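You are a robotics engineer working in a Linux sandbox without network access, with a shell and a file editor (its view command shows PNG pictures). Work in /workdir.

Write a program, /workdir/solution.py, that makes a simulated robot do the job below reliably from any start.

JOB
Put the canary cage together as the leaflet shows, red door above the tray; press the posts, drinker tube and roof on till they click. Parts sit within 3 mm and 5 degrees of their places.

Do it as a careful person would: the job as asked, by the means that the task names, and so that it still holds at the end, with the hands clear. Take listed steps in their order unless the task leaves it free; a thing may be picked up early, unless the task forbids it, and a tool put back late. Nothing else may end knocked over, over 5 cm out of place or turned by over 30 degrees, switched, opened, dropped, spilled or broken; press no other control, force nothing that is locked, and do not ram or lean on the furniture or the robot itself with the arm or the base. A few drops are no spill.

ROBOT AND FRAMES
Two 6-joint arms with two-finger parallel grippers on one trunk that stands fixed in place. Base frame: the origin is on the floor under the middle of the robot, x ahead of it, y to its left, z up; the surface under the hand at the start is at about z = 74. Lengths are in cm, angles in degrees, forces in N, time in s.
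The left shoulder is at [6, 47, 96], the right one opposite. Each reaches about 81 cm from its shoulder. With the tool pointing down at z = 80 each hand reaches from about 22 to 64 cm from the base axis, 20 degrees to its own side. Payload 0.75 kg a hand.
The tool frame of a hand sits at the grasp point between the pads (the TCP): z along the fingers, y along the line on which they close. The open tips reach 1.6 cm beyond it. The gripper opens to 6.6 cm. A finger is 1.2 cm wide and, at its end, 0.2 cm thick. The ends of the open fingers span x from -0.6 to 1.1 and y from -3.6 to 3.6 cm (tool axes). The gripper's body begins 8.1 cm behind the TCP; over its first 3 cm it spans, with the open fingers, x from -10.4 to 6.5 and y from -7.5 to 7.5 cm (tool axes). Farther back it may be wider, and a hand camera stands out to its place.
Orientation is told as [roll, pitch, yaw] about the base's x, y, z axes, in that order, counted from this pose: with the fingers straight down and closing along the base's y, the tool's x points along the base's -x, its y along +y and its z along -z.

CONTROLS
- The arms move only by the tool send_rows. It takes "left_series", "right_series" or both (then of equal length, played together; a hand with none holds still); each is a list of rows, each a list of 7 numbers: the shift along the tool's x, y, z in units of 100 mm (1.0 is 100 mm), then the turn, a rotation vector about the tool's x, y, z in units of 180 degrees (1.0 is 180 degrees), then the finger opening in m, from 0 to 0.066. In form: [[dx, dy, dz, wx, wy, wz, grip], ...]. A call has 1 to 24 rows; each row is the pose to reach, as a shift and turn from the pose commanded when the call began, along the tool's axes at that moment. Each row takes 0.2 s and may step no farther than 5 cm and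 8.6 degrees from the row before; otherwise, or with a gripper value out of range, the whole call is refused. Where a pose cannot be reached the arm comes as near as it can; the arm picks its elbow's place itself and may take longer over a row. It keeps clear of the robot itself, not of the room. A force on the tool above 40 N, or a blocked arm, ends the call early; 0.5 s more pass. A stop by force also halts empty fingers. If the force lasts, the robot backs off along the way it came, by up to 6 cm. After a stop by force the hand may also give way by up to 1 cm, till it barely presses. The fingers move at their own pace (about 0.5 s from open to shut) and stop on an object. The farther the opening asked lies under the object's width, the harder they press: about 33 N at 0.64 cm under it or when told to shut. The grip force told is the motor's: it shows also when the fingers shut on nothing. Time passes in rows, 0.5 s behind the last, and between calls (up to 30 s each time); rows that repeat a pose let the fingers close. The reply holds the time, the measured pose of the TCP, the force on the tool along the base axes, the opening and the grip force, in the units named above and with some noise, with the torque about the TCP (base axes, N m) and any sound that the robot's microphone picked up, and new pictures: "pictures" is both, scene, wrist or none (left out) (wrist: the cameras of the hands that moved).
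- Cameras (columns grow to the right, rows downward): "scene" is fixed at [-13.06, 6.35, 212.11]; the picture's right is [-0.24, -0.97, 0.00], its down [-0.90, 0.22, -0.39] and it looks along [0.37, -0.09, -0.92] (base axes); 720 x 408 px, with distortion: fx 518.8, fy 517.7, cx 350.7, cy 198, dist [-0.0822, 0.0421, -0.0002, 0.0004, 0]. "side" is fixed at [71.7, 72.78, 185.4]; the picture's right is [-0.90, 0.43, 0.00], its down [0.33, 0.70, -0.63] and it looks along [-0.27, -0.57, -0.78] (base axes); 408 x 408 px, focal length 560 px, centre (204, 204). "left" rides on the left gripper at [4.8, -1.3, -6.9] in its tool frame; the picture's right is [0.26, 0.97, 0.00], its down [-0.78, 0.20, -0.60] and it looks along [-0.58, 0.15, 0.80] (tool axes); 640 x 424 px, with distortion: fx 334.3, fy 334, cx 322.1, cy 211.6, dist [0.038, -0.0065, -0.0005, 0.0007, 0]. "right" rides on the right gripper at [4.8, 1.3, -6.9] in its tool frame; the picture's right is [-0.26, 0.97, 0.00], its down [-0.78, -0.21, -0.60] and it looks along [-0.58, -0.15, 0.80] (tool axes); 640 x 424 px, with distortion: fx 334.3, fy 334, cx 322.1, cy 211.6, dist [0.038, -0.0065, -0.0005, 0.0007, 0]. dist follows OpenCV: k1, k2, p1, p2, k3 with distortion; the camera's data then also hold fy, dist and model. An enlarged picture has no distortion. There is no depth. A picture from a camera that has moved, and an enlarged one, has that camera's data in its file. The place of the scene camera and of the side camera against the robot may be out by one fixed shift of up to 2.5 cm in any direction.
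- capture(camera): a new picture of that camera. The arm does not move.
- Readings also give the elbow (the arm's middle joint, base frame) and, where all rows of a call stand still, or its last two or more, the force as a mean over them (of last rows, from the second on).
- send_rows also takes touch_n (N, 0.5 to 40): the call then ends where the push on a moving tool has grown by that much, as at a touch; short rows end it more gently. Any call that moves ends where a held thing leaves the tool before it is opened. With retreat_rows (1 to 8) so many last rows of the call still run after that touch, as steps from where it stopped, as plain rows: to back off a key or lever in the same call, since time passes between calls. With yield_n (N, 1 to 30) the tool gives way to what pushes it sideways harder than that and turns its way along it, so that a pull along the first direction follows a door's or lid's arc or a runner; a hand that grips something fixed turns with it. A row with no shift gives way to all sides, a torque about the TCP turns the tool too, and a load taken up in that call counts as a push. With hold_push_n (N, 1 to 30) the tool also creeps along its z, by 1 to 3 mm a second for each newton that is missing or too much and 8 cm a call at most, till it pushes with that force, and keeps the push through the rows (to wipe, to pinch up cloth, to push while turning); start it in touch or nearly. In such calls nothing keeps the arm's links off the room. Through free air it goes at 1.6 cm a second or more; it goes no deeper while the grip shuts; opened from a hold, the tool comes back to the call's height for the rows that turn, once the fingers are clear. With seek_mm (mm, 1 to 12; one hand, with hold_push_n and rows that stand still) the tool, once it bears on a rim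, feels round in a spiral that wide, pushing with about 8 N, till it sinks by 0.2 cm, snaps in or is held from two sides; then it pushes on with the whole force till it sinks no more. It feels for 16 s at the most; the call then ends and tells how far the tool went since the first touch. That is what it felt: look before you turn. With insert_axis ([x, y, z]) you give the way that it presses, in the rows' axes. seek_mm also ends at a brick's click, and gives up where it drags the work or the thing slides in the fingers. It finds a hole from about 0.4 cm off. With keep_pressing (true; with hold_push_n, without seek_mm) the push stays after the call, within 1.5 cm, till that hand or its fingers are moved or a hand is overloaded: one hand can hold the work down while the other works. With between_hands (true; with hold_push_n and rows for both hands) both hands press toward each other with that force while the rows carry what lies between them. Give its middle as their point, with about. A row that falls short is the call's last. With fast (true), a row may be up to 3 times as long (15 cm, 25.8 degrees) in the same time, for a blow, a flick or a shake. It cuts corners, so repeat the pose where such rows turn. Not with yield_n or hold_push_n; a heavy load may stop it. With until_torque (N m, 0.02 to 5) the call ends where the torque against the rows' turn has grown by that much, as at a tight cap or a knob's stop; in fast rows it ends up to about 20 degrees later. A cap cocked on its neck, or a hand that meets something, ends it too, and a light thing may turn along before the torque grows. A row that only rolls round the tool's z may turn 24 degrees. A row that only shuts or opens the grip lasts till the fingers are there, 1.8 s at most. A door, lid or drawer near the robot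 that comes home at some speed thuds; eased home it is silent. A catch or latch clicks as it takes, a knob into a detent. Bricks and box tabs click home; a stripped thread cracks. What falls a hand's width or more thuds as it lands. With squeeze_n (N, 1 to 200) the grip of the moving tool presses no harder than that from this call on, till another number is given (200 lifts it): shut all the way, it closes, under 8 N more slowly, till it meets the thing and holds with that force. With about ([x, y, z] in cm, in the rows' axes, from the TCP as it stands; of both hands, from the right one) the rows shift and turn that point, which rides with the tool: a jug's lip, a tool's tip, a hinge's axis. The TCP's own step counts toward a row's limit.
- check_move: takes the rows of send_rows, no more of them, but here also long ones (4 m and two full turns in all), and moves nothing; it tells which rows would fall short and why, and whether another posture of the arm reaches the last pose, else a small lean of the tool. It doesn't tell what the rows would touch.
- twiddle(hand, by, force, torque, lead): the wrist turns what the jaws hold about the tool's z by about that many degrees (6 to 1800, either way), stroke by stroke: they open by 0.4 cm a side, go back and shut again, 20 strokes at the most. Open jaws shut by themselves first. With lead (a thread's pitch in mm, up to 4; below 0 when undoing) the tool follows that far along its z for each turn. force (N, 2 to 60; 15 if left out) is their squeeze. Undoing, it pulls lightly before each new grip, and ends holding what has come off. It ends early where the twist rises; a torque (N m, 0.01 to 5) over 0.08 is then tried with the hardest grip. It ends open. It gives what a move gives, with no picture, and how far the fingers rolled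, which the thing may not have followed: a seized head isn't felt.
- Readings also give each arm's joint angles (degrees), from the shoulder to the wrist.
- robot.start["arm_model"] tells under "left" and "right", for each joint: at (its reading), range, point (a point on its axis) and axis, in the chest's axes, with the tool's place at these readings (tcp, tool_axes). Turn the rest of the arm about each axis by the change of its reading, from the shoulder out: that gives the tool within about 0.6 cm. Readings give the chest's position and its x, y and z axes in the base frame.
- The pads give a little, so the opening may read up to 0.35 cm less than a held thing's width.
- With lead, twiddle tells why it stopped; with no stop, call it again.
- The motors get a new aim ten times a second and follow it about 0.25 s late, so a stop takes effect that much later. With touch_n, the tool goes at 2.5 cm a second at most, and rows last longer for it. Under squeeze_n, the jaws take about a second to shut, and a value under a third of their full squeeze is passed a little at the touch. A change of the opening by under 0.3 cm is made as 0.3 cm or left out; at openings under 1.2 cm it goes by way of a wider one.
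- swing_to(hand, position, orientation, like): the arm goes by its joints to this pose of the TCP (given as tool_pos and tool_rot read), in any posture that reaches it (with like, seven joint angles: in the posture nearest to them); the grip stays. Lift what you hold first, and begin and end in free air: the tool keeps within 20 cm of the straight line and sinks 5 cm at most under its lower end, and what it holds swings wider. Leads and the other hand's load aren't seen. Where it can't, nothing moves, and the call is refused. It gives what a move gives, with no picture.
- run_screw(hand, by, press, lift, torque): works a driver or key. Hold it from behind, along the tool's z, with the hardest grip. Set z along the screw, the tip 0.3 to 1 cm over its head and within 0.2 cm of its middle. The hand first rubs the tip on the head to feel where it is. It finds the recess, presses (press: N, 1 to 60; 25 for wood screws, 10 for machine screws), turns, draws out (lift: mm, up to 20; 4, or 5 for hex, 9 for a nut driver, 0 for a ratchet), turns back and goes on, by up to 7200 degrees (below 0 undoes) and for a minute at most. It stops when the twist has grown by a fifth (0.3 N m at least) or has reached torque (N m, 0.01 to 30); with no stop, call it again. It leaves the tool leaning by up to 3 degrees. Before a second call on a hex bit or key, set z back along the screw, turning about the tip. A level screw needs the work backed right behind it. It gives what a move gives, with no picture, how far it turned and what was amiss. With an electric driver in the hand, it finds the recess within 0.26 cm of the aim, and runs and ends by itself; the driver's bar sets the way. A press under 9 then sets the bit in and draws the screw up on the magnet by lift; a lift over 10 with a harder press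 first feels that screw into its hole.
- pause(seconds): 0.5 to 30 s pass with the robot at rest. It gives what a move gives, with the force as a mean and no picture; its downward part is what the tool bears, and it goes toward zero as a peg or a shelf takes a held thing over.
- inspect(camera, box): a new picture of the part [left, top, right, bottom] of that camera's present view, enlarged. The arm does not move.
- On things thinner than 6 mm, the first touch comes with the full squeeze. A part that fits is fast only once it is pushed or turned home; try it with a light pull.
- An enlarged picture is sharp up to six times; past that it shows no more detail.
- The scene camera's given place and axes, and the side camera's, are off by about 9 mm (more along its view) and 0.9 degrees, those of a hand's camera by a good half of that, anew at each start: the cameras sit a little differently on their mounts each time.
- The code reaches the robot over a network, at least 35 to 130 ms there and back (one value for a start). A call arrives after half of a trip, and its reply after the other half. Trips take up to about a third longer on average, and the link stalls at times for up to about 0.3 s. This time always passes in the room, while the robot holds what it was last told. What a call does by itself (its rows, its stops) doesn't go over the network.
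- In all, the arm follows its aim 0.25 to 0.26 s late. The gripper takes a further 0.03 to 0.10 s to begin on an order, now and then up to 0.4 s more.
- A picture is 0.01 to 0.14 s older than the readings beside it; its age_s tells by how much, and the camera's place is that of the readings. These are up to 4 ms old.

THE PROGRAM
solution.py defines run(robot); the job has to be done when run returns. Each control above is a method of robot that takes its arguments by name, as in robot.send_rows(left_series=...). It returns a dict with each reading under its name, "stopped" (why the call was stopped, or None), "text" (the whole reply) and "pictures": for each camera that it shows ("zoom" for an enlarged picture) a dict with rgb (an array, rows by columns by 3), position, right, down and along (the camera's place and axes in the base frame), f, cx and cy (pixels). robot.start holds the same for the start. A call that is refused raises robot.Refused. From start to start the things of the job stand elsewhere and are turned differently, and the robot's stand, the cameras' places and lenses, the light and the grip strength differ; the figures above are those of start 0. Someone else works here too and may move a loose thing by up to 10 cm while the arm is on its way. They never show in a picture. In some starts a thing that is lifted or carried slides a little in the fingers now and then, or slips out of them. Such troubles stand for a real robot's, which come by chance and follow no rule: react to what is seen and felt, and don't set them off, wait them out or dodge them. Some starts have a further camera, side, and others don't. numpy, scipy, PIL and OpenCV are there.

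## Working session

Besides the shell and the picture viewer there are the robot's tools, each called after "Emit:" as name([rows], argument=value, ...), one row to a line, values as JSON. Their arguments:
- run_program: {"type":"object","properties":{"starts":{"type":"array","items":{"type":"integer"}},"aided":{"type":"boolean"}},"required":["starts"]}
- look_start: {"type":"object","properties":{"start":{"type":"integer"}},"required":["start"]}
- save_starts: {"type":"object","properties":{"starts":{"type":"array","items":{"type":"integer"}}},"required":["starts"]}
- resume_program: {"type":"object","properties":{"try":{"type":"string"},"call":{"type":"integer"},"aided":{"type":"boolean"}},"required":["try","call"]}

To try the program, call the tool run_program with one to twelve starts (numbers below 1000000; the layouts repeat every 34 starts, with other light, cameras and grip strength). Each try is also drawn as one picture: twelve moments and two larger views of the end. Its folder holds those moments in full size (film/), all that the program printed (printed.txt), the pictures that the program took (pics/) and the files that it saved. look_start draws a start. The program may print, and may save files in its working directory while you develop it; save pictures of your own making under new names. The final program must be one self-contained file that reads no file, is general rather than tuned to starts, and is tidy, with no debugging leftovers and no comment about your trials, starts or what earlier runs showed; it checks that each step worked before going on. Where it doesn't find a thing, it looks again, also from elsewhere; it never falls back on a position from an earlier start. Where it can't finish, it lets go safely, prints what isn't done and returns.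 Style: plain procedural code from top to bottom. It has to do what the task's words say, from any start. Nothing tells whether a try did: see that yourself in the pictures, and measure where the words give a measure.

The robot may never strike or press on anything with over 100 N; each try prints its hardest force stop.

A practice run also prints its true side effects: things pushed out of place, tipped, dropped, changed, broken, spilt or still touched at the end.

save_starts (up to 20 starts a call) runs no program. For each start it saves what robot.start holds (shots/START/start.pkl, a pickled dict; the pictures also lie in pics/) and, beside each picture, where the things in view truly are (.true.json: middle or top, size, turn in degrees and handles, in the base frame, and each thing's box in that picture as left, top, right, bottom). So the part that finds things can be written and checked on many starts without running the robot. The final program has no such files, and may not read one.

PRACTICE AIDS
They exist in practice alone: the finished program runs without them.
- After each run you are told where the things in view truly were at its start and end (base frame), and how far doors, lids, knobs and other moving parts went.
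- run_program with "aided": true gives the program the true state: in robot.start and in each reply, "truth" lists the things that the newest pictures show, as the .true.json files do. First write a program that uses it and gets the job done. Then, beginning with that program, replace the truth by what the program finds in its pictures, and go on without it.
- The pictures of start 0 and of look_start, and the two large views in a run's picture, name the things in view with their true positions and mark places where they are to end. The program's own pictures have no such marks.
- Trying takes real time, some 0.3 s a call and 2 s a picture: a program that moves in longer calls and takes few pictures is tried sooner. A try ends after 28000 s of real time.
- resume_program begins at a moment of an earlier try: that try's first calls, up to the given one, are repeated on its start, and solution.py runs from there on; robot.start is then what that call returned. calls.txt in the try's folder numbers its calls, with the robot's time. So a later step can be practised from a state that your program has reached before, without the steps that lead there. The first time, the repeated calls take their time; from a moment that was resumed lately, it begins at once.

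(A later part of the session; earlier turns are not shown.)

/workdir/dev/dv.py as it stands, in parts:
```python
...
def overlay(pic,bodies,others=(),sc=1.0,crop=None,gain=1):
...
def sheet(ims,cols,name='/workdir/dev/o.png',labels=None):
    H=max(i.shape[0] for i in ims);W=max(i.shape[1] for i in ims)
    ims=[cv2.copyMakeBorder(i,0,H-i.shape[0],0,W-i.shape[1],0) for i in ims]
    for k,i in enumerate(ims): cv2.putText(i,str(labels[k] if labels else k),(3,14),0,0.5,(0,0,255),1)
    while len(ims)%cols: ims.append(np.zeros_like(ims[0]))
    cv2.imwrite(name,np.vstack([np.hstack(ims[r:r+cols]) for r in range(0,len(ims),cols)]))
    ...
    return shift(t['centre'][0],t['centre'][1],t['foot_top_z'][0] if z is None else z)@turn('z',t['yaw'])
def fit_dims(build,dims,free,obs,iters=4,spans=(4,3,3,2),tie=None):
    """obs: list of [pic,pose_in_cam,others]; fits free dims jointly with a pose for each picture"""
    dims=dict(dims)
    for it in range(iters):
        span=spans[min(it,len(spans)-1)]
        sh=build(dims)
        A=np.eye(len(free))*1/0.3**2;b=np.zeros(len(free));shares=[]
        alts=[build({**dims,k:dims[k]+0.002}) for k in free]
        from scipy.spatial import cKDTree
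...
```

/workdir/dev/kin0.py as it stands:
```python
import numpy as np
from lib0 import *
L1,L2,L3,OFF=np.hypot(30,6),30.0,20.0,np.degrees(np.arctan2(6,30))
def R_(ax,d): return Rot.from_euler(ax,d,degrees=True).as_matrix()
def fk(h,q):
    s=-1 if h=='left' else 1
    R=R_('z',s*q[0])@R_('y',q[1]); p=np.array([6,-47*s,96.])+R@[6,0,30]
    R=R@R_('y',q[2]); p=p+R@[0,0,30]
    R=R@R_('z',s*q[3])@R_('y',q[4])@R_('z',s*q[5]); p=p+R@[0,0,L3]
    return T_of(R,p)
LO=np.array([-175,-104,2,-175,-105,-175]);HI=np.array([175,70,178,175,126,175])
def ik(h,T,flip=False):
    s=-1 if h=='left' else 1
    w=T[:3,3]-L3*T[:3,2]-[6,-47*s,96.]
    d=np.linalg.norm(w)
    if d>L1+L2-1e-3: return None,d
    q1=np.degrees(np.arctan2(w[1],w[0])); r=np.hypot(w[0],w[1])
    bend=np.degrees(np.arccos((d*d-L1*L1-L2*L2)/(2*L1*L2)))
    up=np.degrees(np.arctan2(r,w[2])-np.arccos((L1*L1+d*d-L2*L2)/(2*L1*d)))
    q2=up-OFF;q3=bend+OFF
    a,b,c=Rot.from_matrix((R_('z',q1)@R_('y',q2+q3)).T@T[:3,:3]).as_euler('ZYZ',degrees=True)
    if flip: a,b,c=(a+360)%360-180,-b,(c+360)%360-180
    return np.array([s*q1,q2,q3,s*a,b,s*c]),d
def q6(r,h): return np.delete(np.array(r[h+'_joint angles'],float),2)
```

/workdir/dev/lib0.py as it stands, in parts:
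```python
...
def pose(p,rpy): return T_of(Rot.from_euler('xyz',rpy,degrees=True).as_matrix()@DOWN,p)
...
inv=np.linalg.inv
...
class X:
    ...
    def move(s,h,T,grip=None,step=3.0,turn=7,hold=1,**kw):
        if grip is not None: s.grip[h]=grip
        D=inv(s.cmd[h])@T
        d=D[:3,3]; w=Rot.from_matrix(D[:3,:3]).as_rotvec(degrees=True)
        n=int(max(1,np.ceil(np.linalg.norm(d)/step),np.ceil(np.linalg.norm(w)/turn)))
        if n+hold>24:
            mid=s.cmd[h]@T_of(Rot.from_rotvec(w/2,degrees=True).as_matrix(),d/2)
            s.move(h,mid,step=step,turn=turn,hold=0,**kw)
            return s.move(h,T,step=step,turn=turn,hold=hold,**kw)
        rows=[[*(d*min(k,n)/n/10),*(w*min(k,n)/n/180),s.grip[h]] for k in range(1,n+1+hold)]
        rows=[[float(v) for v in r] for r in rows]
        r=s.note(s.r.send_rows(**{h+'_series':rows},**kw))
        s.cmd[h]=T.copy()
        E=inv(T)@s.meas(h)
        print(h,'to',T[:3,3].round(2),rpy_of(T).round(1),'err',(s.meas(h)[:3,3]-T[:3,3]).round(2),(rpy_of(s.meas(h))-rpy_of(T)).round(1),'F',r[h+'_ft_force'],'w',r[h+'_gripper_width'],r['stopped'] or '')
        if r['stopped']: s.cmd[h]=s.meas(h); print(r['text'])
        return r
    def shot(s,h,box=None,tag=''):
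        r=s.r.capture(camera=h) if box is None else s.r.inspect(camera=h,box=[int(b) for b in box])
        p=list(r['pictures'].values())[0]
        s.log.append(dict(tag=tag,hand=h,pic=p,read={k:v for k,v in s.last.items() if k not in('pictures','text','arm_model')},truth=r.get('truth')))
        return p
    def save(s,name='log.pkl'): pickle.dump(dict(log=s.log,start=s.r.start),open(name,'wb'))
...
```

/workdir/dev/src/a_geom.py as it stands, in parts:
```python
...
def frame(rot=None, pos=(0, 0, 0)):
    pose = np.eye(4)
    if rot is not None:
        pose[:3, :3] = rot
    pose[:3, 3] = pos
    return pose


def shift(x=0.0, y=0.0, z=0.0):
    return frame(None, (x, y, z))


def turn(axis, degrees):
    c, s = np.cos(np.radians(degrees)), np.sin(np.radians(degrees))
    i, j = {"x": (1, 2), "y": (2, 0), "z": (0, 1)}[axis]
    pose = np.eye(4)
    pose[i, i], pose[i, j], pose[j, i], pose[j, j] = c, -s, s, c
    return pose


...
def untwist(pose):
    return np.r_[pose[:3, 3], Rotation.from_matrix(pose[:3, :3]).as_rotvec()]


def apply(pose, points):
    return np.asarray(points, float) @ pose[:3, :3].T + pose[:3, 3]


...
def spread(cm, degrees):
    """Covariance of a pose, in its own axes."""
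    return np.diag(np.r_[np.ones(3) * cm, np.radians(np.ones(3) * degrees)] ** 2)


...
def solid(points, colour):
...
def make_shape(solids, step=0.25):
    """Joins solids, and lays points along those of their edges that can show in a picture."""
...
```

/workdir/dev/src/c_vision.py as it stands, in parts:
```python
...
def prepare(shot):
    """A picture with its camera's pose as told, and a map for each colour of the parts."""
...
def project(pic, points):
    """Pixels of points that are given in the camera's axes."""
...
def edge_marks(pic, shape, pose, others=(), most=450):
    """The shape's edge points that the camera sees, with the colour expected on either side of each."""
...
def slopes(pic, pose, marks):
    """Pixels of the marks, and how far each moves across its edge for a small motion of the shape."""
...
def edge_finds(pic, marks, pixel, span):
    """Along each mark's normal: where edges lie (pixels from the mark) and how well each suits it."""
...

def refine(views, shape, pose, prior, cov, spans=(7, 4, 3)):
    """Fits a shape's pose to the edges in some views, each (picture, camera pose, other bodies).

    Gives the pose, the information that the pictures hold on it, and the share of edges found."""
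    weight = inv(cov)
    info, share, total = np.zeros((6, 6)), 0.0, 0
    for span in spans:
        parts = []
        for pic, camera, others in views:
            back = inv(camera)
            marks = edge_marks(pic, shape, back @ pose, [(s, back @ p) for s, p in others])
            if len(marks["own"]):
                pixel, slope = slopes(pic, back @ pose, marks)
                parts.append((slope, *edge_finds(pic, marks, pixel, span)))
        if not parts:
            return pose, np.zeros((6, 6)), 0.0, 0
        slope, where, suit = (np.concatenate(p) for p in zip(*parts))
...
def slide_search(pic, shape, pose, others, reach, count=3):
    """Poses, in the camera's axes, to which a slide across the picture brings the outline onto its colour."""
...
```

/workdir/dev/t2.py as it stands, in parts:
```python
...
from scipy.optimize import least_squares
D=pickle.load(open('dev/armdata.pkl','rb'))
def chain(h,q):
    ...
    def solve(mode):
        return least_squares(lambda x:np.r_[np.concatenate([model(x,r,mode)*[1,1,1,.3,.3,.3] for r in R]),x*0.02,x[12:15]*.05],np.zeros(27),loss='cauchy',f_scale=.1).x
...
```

View /workdir/dev/o.png

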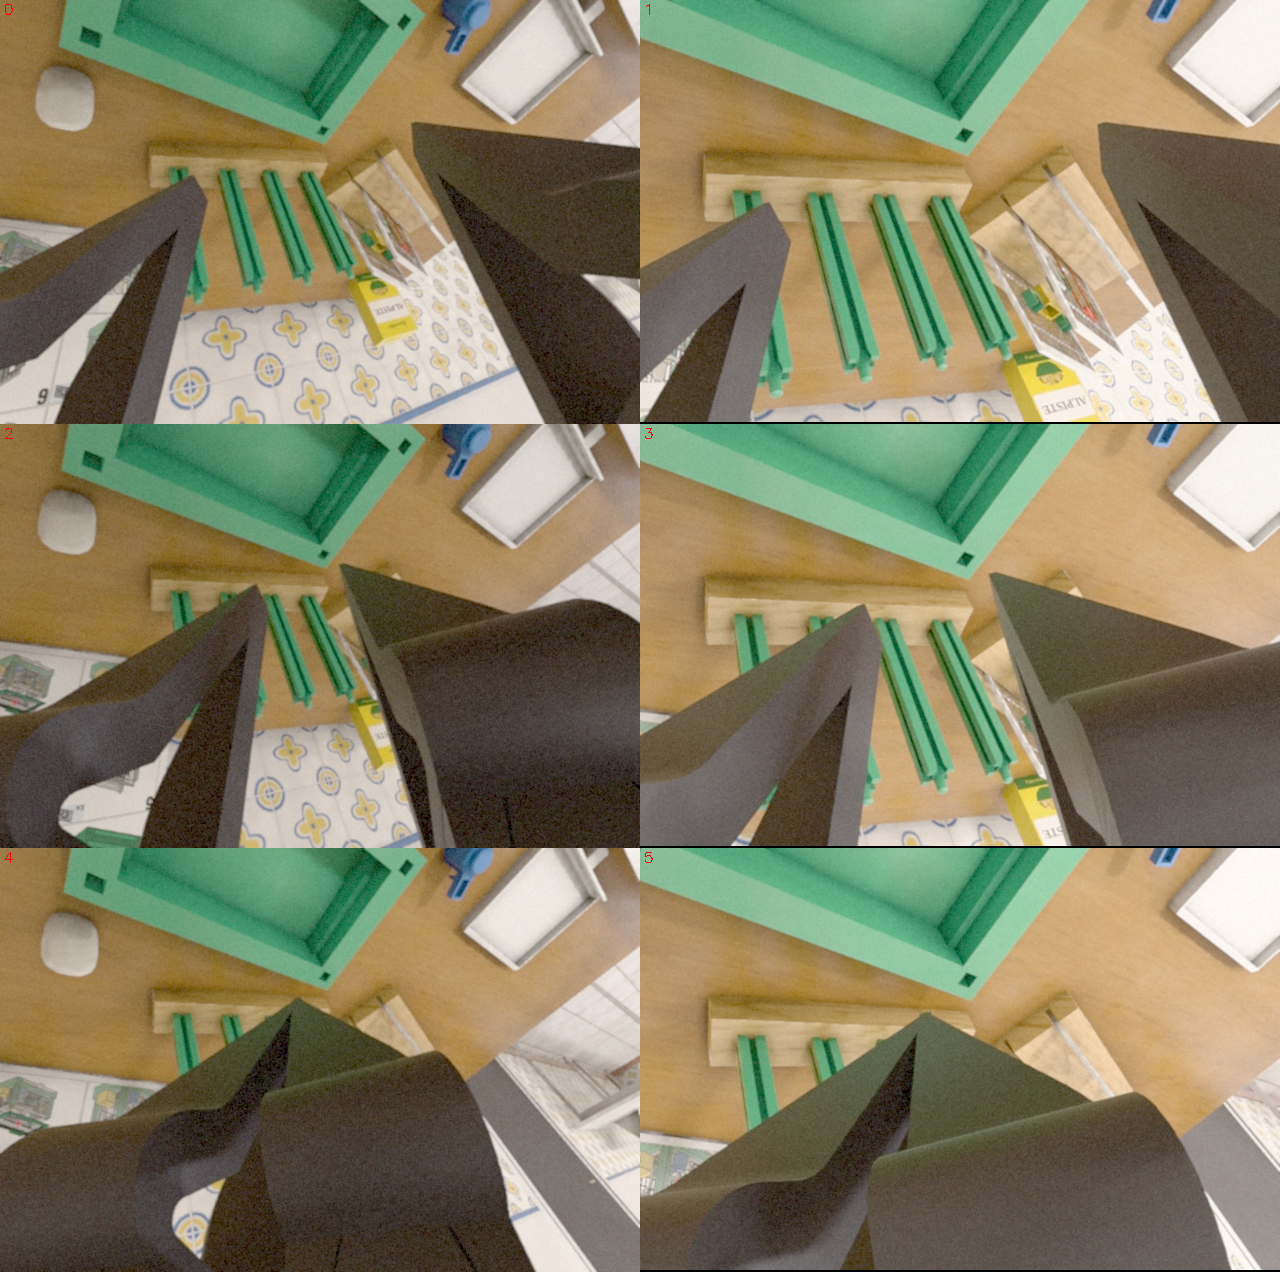

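```bash
cd /workdir; cat > dev/t.py <<'E'
import sys; sys.path.insert(0,'dev')
from dv import *
import kin0 as K
import matplotlib
E
cat > dev/t.py <<'E'
import sys; sys.path.insert(0,'dev')
from dv import *
import kin0 as K
D=pickle.load(open('dev/armdata.pkl','rb'))
def chain(h,q):
    s=-1 if h=='left' else 1
    T=shift(6,-47*s,96);J=[]
    for ax,sg,a,off in zip('zyyzyz',(s,1,1,s,1,s),q,[(0,0,0),(6,0,30),(0,0,30),(0,0,0),(0,0,0),(0,0,20)]):
        J.append((T[:3,3].copy(),T[:3,'xyz'.index(ax)]*sg));T=T@turn(ax,sg*a)@shift(*off)
    return T,J
ims=[]
for run,rec in D.items():
  for h in('right','left'):
    lag=[];tau=[];dq=[];prev=None
    for r in rec:
        if r['hand']!=h: continue
        q=K.q6(r['read'],h);T,J=chain(h,q);F=np.array(r['read'][h+'_ft_force']);M=np.array(r['read'][h+'_wrist_torque'])
        tau.append([(np.cross((T[:3,3]-p)/100,F)+M)@a for p,a in J]);lag.append(q-K.ik(h,r['cmd'])[0])
    lag=np.array(lag);tau=np.array(tau)
    print(run,h,'k',[(round(np.polyfit(lag[:,j],tau[:,j],1)[0],2).item(),round(np.corrcoef(lag[:,j],tau[:,j])[0,1],2).item()) for j in range(6)],'\n  lag',lag.min(0),lag.max(0),'\n  tau',tau.min(0),tau.max(0))
    row=[]
    for j in range(6):
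        im=np.full((200,200,3),255,'u1');im[100]=0;im[:,100]=0;s=[4,4,3,1,1,.3][j]
        for a,b in zip(lag[:,j],tau[:,j]): cv2.circle(im,(int(100+a*50),int(100-b/s*90)),2,(255,0,0),-1)
        row.append(im)
    ims+=row
sheet(ims,6)
E
python3 dev/t.py
cat > solution.py <<'E'
import sys; sys.path.insert(0,'/workdir/dev')
from kin0 import *
def run(robot):
    sys.stdout=open('out.txt','w',buffering=1)
    x=X(robot)
    x.move('left',pose([32,40,108],[0,0,0]))
    x.move('right',pose([30,-16,104],[0,0,0]))
    # left camera looks level along -y
    L=pose([0,0,0],[0,-53,-90-10]);C=L@x.TC['left']
    d=C[:3,:3]@np.array([0,-0.25,1]);d/=np.linalg.norm(d)
    L[:3,3]=np.array([30,-16,111])-42*d-C[:3,3]
    print(L,ik('left',L))
    x.move('left',L,hold=3)
    for yaw,g in((0,.066),(45,.066),(90,.066),(90,0.0),(135,.02),(180,.02),(-90,.02),(-90,.066),(0,.02)):
        if yaw==-90 and g==.02: x.move('right',pose([30,-16,104],[0,0,60]))
        x.move('right',pose([30,-16,104],[0,0,yaw]),grip=g,hold=3)
        x.shot('left',[170,10,470,230],tag='grip');x.shot('right',tag='f')
    x.save()
E
```

```text
006_start24 right k [(0.22, 0.14), (-0.26, -0.28), (1.88, 0.59), (-0.19, -0.31), (0.54, 0.14), (0.1, 0.64)] 
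  lag [-0.596 -0.644 -1.006 -0.74  -0.732 -0.721] [0.816 1.16  1.385 0.512 0.668 0.806] 
  tau [-0.851 -0.608 -2.355 -0.333 -1.555 -0.18 ] [1.041 1.512 2.929 0.342 2.074 0.111]
006_start24 left k [(0.07, 0.02), (-0.57, -0.39), (1.83, 0.42), (0.12, 0.19), (0.9, 0.18), (0.13, 0.59)] 
  lag [-0.297 -0.608 -0.843 -0.762 -0.388 -0.668] [0.532 1.64  0.893 0.331 1.065 0.658] 
  tau [-0.774 -1.186 -3.117 -0.332 -2.686 -0.118] [1.597 1.561 3.126 0.292 2.636 0.119]
006_start7 right k [(0.14, 0.04), (0.08, 0.06), (1.64, 0.35), (0.22, 0.24), (2.5, 0.53), (0.13, 0.82)] 
  lag [-0.434 -0.366 -0.649 -0.337 -0.54  -0.73 ] [0.324 1.517 0.996 0.774 0.537 0.644] 
  tau [-1.137 -0.861 -2.296 -0.511 -1.636 -0.126] [1.305 1.818 2.926 0.388 2.471 0.125]
006_start7 left k [(1.62, 0.42), (-0.06, -0.07), (1.34, 0.49), (-0.02, -0.04), (-0.02, -0.0), (0.11, 0.65)] 
  lag [-0.279 -0.795 -1.059 -0.78  -0.675 -0.593] [0.36  1.311 1.489 0.236 0.541 0.671] 
  tau [-1.198 -0.925 -2.012 -0.369 -1.329 -0.095] [1.93  1.012 2.531 0.448 1.958 0.084]
```

View /workdir/dev/o.png

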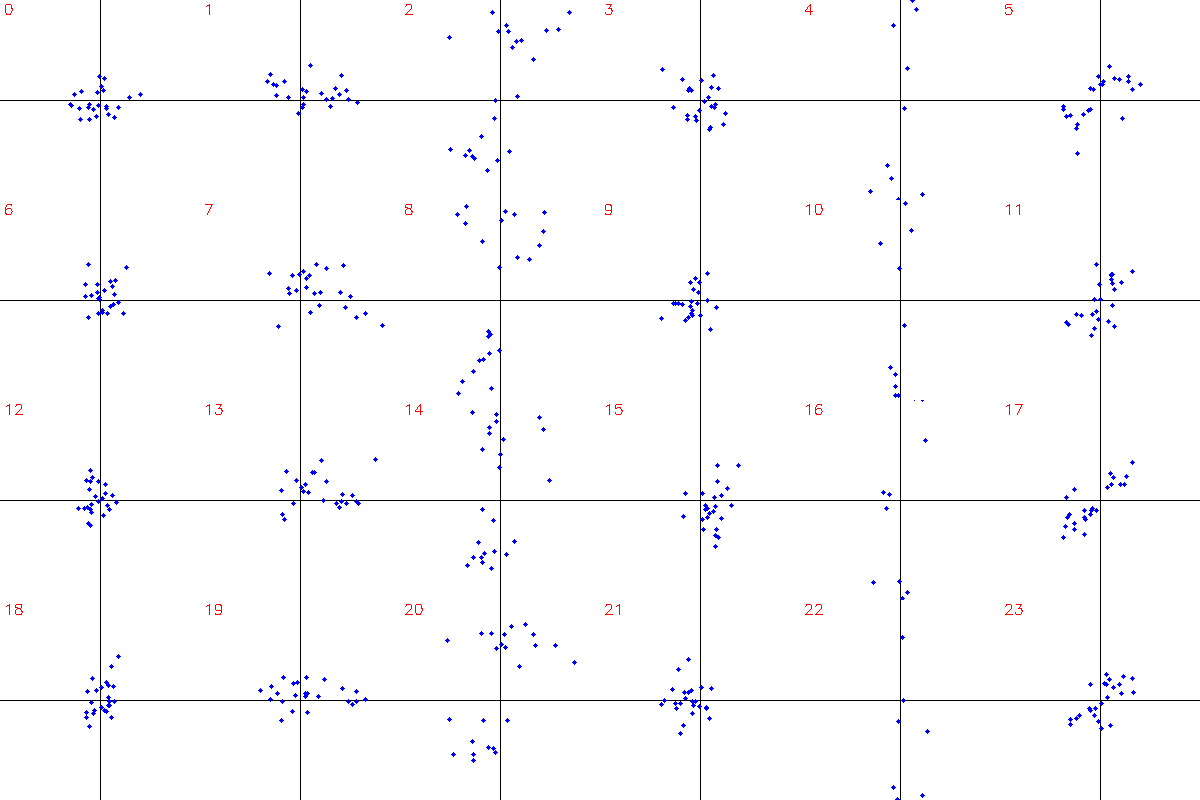

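Emit:
run_program(starts=[4], aided=true)

```text
start 4: the program ran to its end; ended at 39 s after 32 calls; force stops 0; side effects: none; picture: runs/008_start4/film.png
truly, at the start (base frame, cm): cage base middle [47.1, 2.5, 76.3], turned -172.0 degrees; dirt tray middle [35.9, 27.7, 75.0], turned -97.0 degrees; floor grille middle [34.0, -26.7, 75.1], turned -89.0 degrees; door panel middle [55.4, 32.6, 81.5], turned -96.0 degrees; clip panel middle [58.5, 32.3, 81.5], turned 84.0 degrees; end panel middle [50.4, 40.3, 81.5], turned -96.0 degrees; end panel middle [49.0, 26.0, 81.5], turned -96.0 degrees; perch middle [42.5, -21.2, 75.8], turned 2.0 degrees; perch middle [46.1, -21.0, 75.8], turned 2.0 degrees; cuttlebone middle [41.9, -44.0, 77.5], turned -170.0 degrees; seed feeder middle [44.0, -52.5, 76.0], turned -104.0 degrees; seed feeder middle [45.2, -38.6, 76.0], turned 9.0 degrees; drinker foot middle [30.5, -12.0, 76.1], turned -68.0 degrees; corner post middle [64.5, 3.0, 83.0], turned -81.0 degrees; corner post middle [65.3, -2.0, 83.0], turned -81.0 degrees; corner post middle [66.1, -6.9, 83.0], turned -81.0 degrees
truly, at the end (base frame, cm): cage base middle [47.1, 2.5, 76.3], turned -172.0 degrees; dirt tray middle [35.9, 27.7, 75.0], turned -97.0 degrees; floor grille middle [34.0, -26.7, 75.1], turned -89.0 degrees; door panel middle [55.4, 32.6, 81.5], turned -96.0 degrees; clip panel middle [58.5, 32.3, 81.5], turned 84.0 degrees; end panel middle [50.4, 40.3, 81.5], turned -96.0 degrees; end panel middle [49.0, 26.0, 81.5], turned -96.0 degrees; perch middle [42.5, -21.2, 75.8], turned 2.0 degrees; perch middle [46.1, -21.0, 75.8], turned 2.0 degrees; cuttlebone middle [41.9, -44.0, 77.5], turned -170.0 degrees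; seed feeder middle [44.0, -52.5, 76.0], turned -104.0 degrees; seed feeder middle [45.2, -38.6, 76.0], turned 9.0 degrees; drinker foot middle [30.5, -12.0, 76.1], turned -68.0 degrees; corner post middle [64.5, 3.0, 83.0], turned -81.0 degrees; corner post middle [65.3, -2.0, 83.0], turned -81.0 degrees; corner post middle [66.1, -6.9, 83.0], turned -81.0 degrees
```

```bash
cd /workdir; python3 - <<'E'
import sys; sys.path.insert(0,'dev')
from dv import *
import kin0 as K
L=pickle.load(open('runs/008_start4/log.pkl','rb'))['log']
F=[e for e in L if e['tag']=='grip']
ims=[]
for k in(0,1,2,3,5,7):
    e=F[k];pic=prepare(e['pic']);im=np.clip((e['pic']['rgb'][:,:,::-1]/255.)**.55*255,0,255).astype('u1').copy()
    P=inv(pic['pose'])@K.pose(e['read']['right_tool_pos'],e['read']['right_tool_rot'])
    for ax,col in enumerate([(0,0,255),(0,255,0),(255,0,0)]):
        for t in range(-24 if ax==2 else -12,3 if ax==2 else 13,2):
            p=np.zeros(3);p[ax]=t
            if ax<2:p[2]=-10
            u=project(pic,apply(P,p));cv2.circle(im,tuple(u.round().astype(int).tolist()),3 if t%10==0 else 1,col,-1)
    ims.append(im[::-1,::-1].copy())
sheet(ims,3)
E
```

```text
(no output)
```

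View /workdir/dev/o.png

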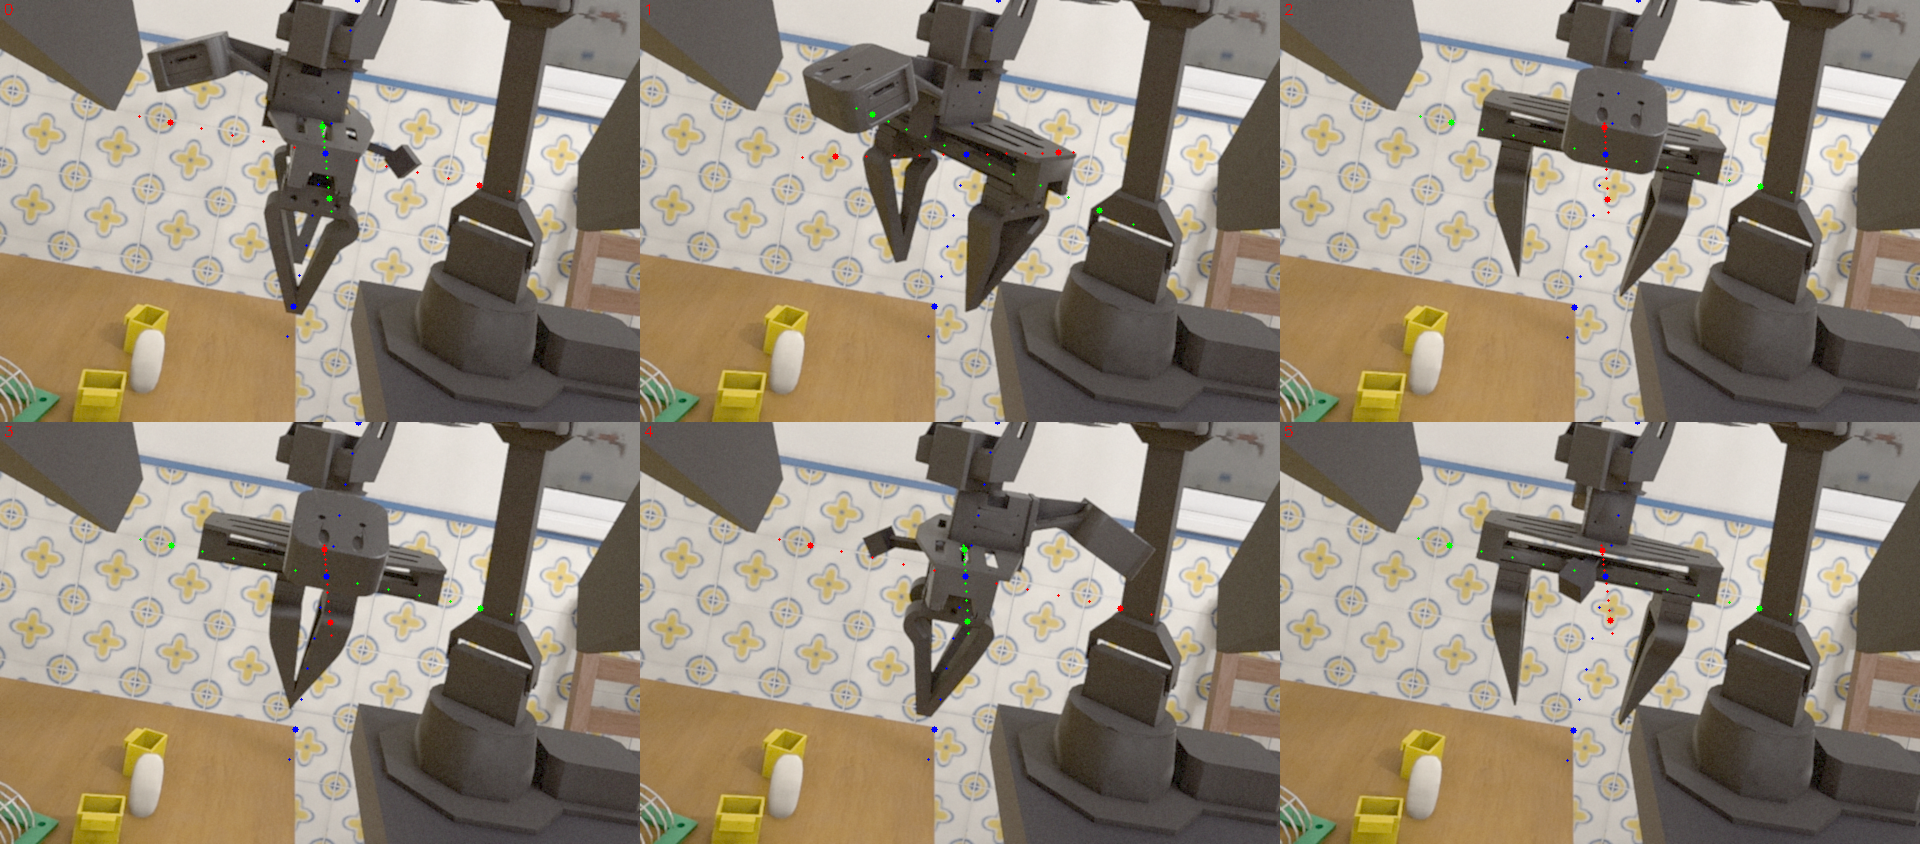

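```bash
cd /workdir; python3 - <<'E'
import re
s=open('dev/src/c_vision.py').read()
s=s.replace('''def refine(views, shape, pose, prior, cov, spans=(7, 4, 3)):
    """Fits a shape's pose to the edges in some views, each (picture, camera pose, other bodies).''','''def refine(views, pose, prior, cov, spans=(7, 4, 3)):
    """Fits one pose to the edges in some views, each (picture, camera pose, shape, other bodies).''').replace("for pic, camera, others in views:","for pic, camera, shape, others in views:")
open('dev/src/c_vision.py','w').write(s)
s=open('dev/dv.py').read()
s=s[:s.index('def fit_dims')]+'''def fit_dims(build,dims,free,groups,spans=(4,3,3,2),cov=None,sig=0.3):
    """groups: list of [pose,[(pic,camera,extra dims,others)],optional prior pose]; fits free dims jointly with a pose for each group"""
    from scipy.spatial import cKDTree
    dims=dict(dims);d0=dict(dims)
    cov=spread(2,10) if cov is None else cov
    for span in spans:
        cache={}
        def get(extra):
            k=tuple(sorted(extra.items()))
            if k not in cache:
                sh=build({**dims,**extra});D=[]
                for f in free:
                    a=build({**dims,**extra,f:dims[f]+0.002})
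                    key=lambda s:np.c_[s['point'],s['na']*3,s['nb']*3]
                    key2=lambda s:np.c_[s['point'],s['nb']*3,s['na']*3]
                    tr=cKDTree(np.vstack([key(a),key2(a)]));dd,ii=tr.query(key(sh));ii%=len(a['point'])
                    d=(a['point'][ii]-sh['point']);d-=sh['along']*np.sum(d*sh['along'],1)[:,None];d[norm(d,axis=1)>0.02]=0
                    D.append(d/0.002)
                cache[k]=sh,D
            return cache[k]
        A=np.eye(len(free))/sig**2;b=np.array([d0[k]-dims[k] for k in free])/sig**2;shares=[]
        for g in groups:
            prior=g[2] if len(g)>2 else g[0]
            g[0],info,share,n=refine([(pic,cam,get(ex)[0],ot) for pic,cam,ex,ot in g[1]],g[0],prior,cov,spans=(span,))
            shares.append(share);Js=[];Gs=[];ws=[];rs=[]
            for pic,cam,ex,ot in g[1]:
                sh,D=get(ex);P=inv(cam)@g[0]
                m=edge_marks(pic,sh,P,[(s,inv(cam)@p) for s,p in ot],most=1000)
                if len(m['own'])==0: continue
                px,J=slopes(pic,P,m);where,suit=edge_finds(pic,m,px,span)
                vote=suit*np.exp(-.5*(where/(span/2))**2);vote/=vote.sum(1,keepdims=True)+.15
                w=vote.sum(1);rs.append((vote*where).sum(1)/(w+1e-9));ws.append(w);Js.append(J)
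                Gs.append(np.stack([np.sum(J[:,:3]*d[m['index']],1) for d in D],1))
            if not Js: continue
            J,G,w,r=map(np.concatenate,(Js,Gs,ws,rs));w=w*min(1,60/len(w))*4
            W=inv(cov);H=inv((J.T*w)@J+W);JG=(J.T*w)@G;Jr=(J.T*w)@r-W@untwist(inv(prior)@g[0])
            A+=(G.T*w)@G-JG.T@H@JG;b+=(G.T*w)@r-JG.T@H@Jr
        st=np.linalg.solve(A,b)
        for k,s in zip(free,st): dims[k]+=s
    print(' '.join(f'{k}={dims[k]:.3f}({s:.3f})' for k,s in zip(free,np.sqrt(np.diag(inv(A))))),'shares',np.round(shares,2))
    return dims
def tool_of(r,h): return frame(Rotation.from_euler('xyz',r[h+'_tool_rot'],degrees=True).as_matrix()@np.diag([-1.,1,-1]),r[h+'_tool_pos'])
'''
open('dev/dv.py','w').write(s)
E
cat > dev/t.py <<'E'
import sys; sys.path.insert(0,'dev')
from dv import *
def fingers(d):
    S=[]
    for s in(-1,1):
        P=[(x,s*(d['w']/2+y),1.6) for x in(d['x0'],d['x1']) for y in(d['g0'],d['t0'])]
        P+=[(x,s*(d['w']/2+y),-2.5) for x in(d['xa'],d['xb']) for y in(d['g1'],d['t1'])]
        S.append(solid(P,BLACK))
    return make_shape(S,0.08)
d=dict(x0=-.55,x1=.6,g0=0,t0=.2,xa=-1.4,xb=2.0,g1=0,t1=1.4)
G=[]
for run,h,tag in(('007_start24','right','finger'),('008_start4','right','f')):
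    L=pickle.load(open(f'runs/{run}/log.pkl','rb'))['log']
    F=[e for e in L if e['tag']==tag]
    V=[(prepare(e['pic']),np.eye(4),dict(w=round(e['read'][h+'_gripper_width'],2)),[]) for e in F]
    P=inv(V[0][0]['pose'])@tool_of(F[0]['read'],h)
    v=V[0];c=slide_search(v[0],fingers({**d,**v[2]}),P,[],40)[0]
    r=refine([(v[0],v[1],fingers({**d,**v[2]}),[]) for v in V],c,P,spread(.6,1),spans=(30,20,14,10,7))
    print(r[2:],untwist(inv(P)@r[0]))
    G.append([r[0],V,P])
d=fit_dims(fingers,d,['x0','x1','g0','t0','xa','xb','g1','t1'],G,spans=(12,8,6,4,3,3),cov=spread(.5,.6))
for g in G: print(untwist(inv(g[2])@g[0]))
sheet([overlay(g[1][k][0],[(fingers({**d,**g[1][k][2]}),g[0])],gain=2.5) for g,k in((G[0],1),(G[0],3),(G[0],5),(G[0],7),(G[1],0),(G[1],4))],3)
pickle.dump(d,open('dev/fd.pkl','wb'))
E
python3 dev/t.py
```

```text
(np.float64(0.165538655912951), 4238) [ 0.228 -0.306 -0.2    0.075  0.075  0.056]
(np.float64(0.10194365838494532), 4361) [-0.235 -0.205 -0.447  0.042  0.062  0.033]
x0=-0.485(0.136) x1=0.766(0.134) g0=-0.027(0.008) t0=0.287(0.019) xa=-1.310(0.133) xb=1.844(0.132) g1=0.055(0.004) t1=1.454(0.006) shares [0.16 0.14]
[ 0.168 -0.299 -0.274  0.05   0.036  0.041]
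[-0.303 -0.236 -0.443  0.032  0.003  0.027]
```

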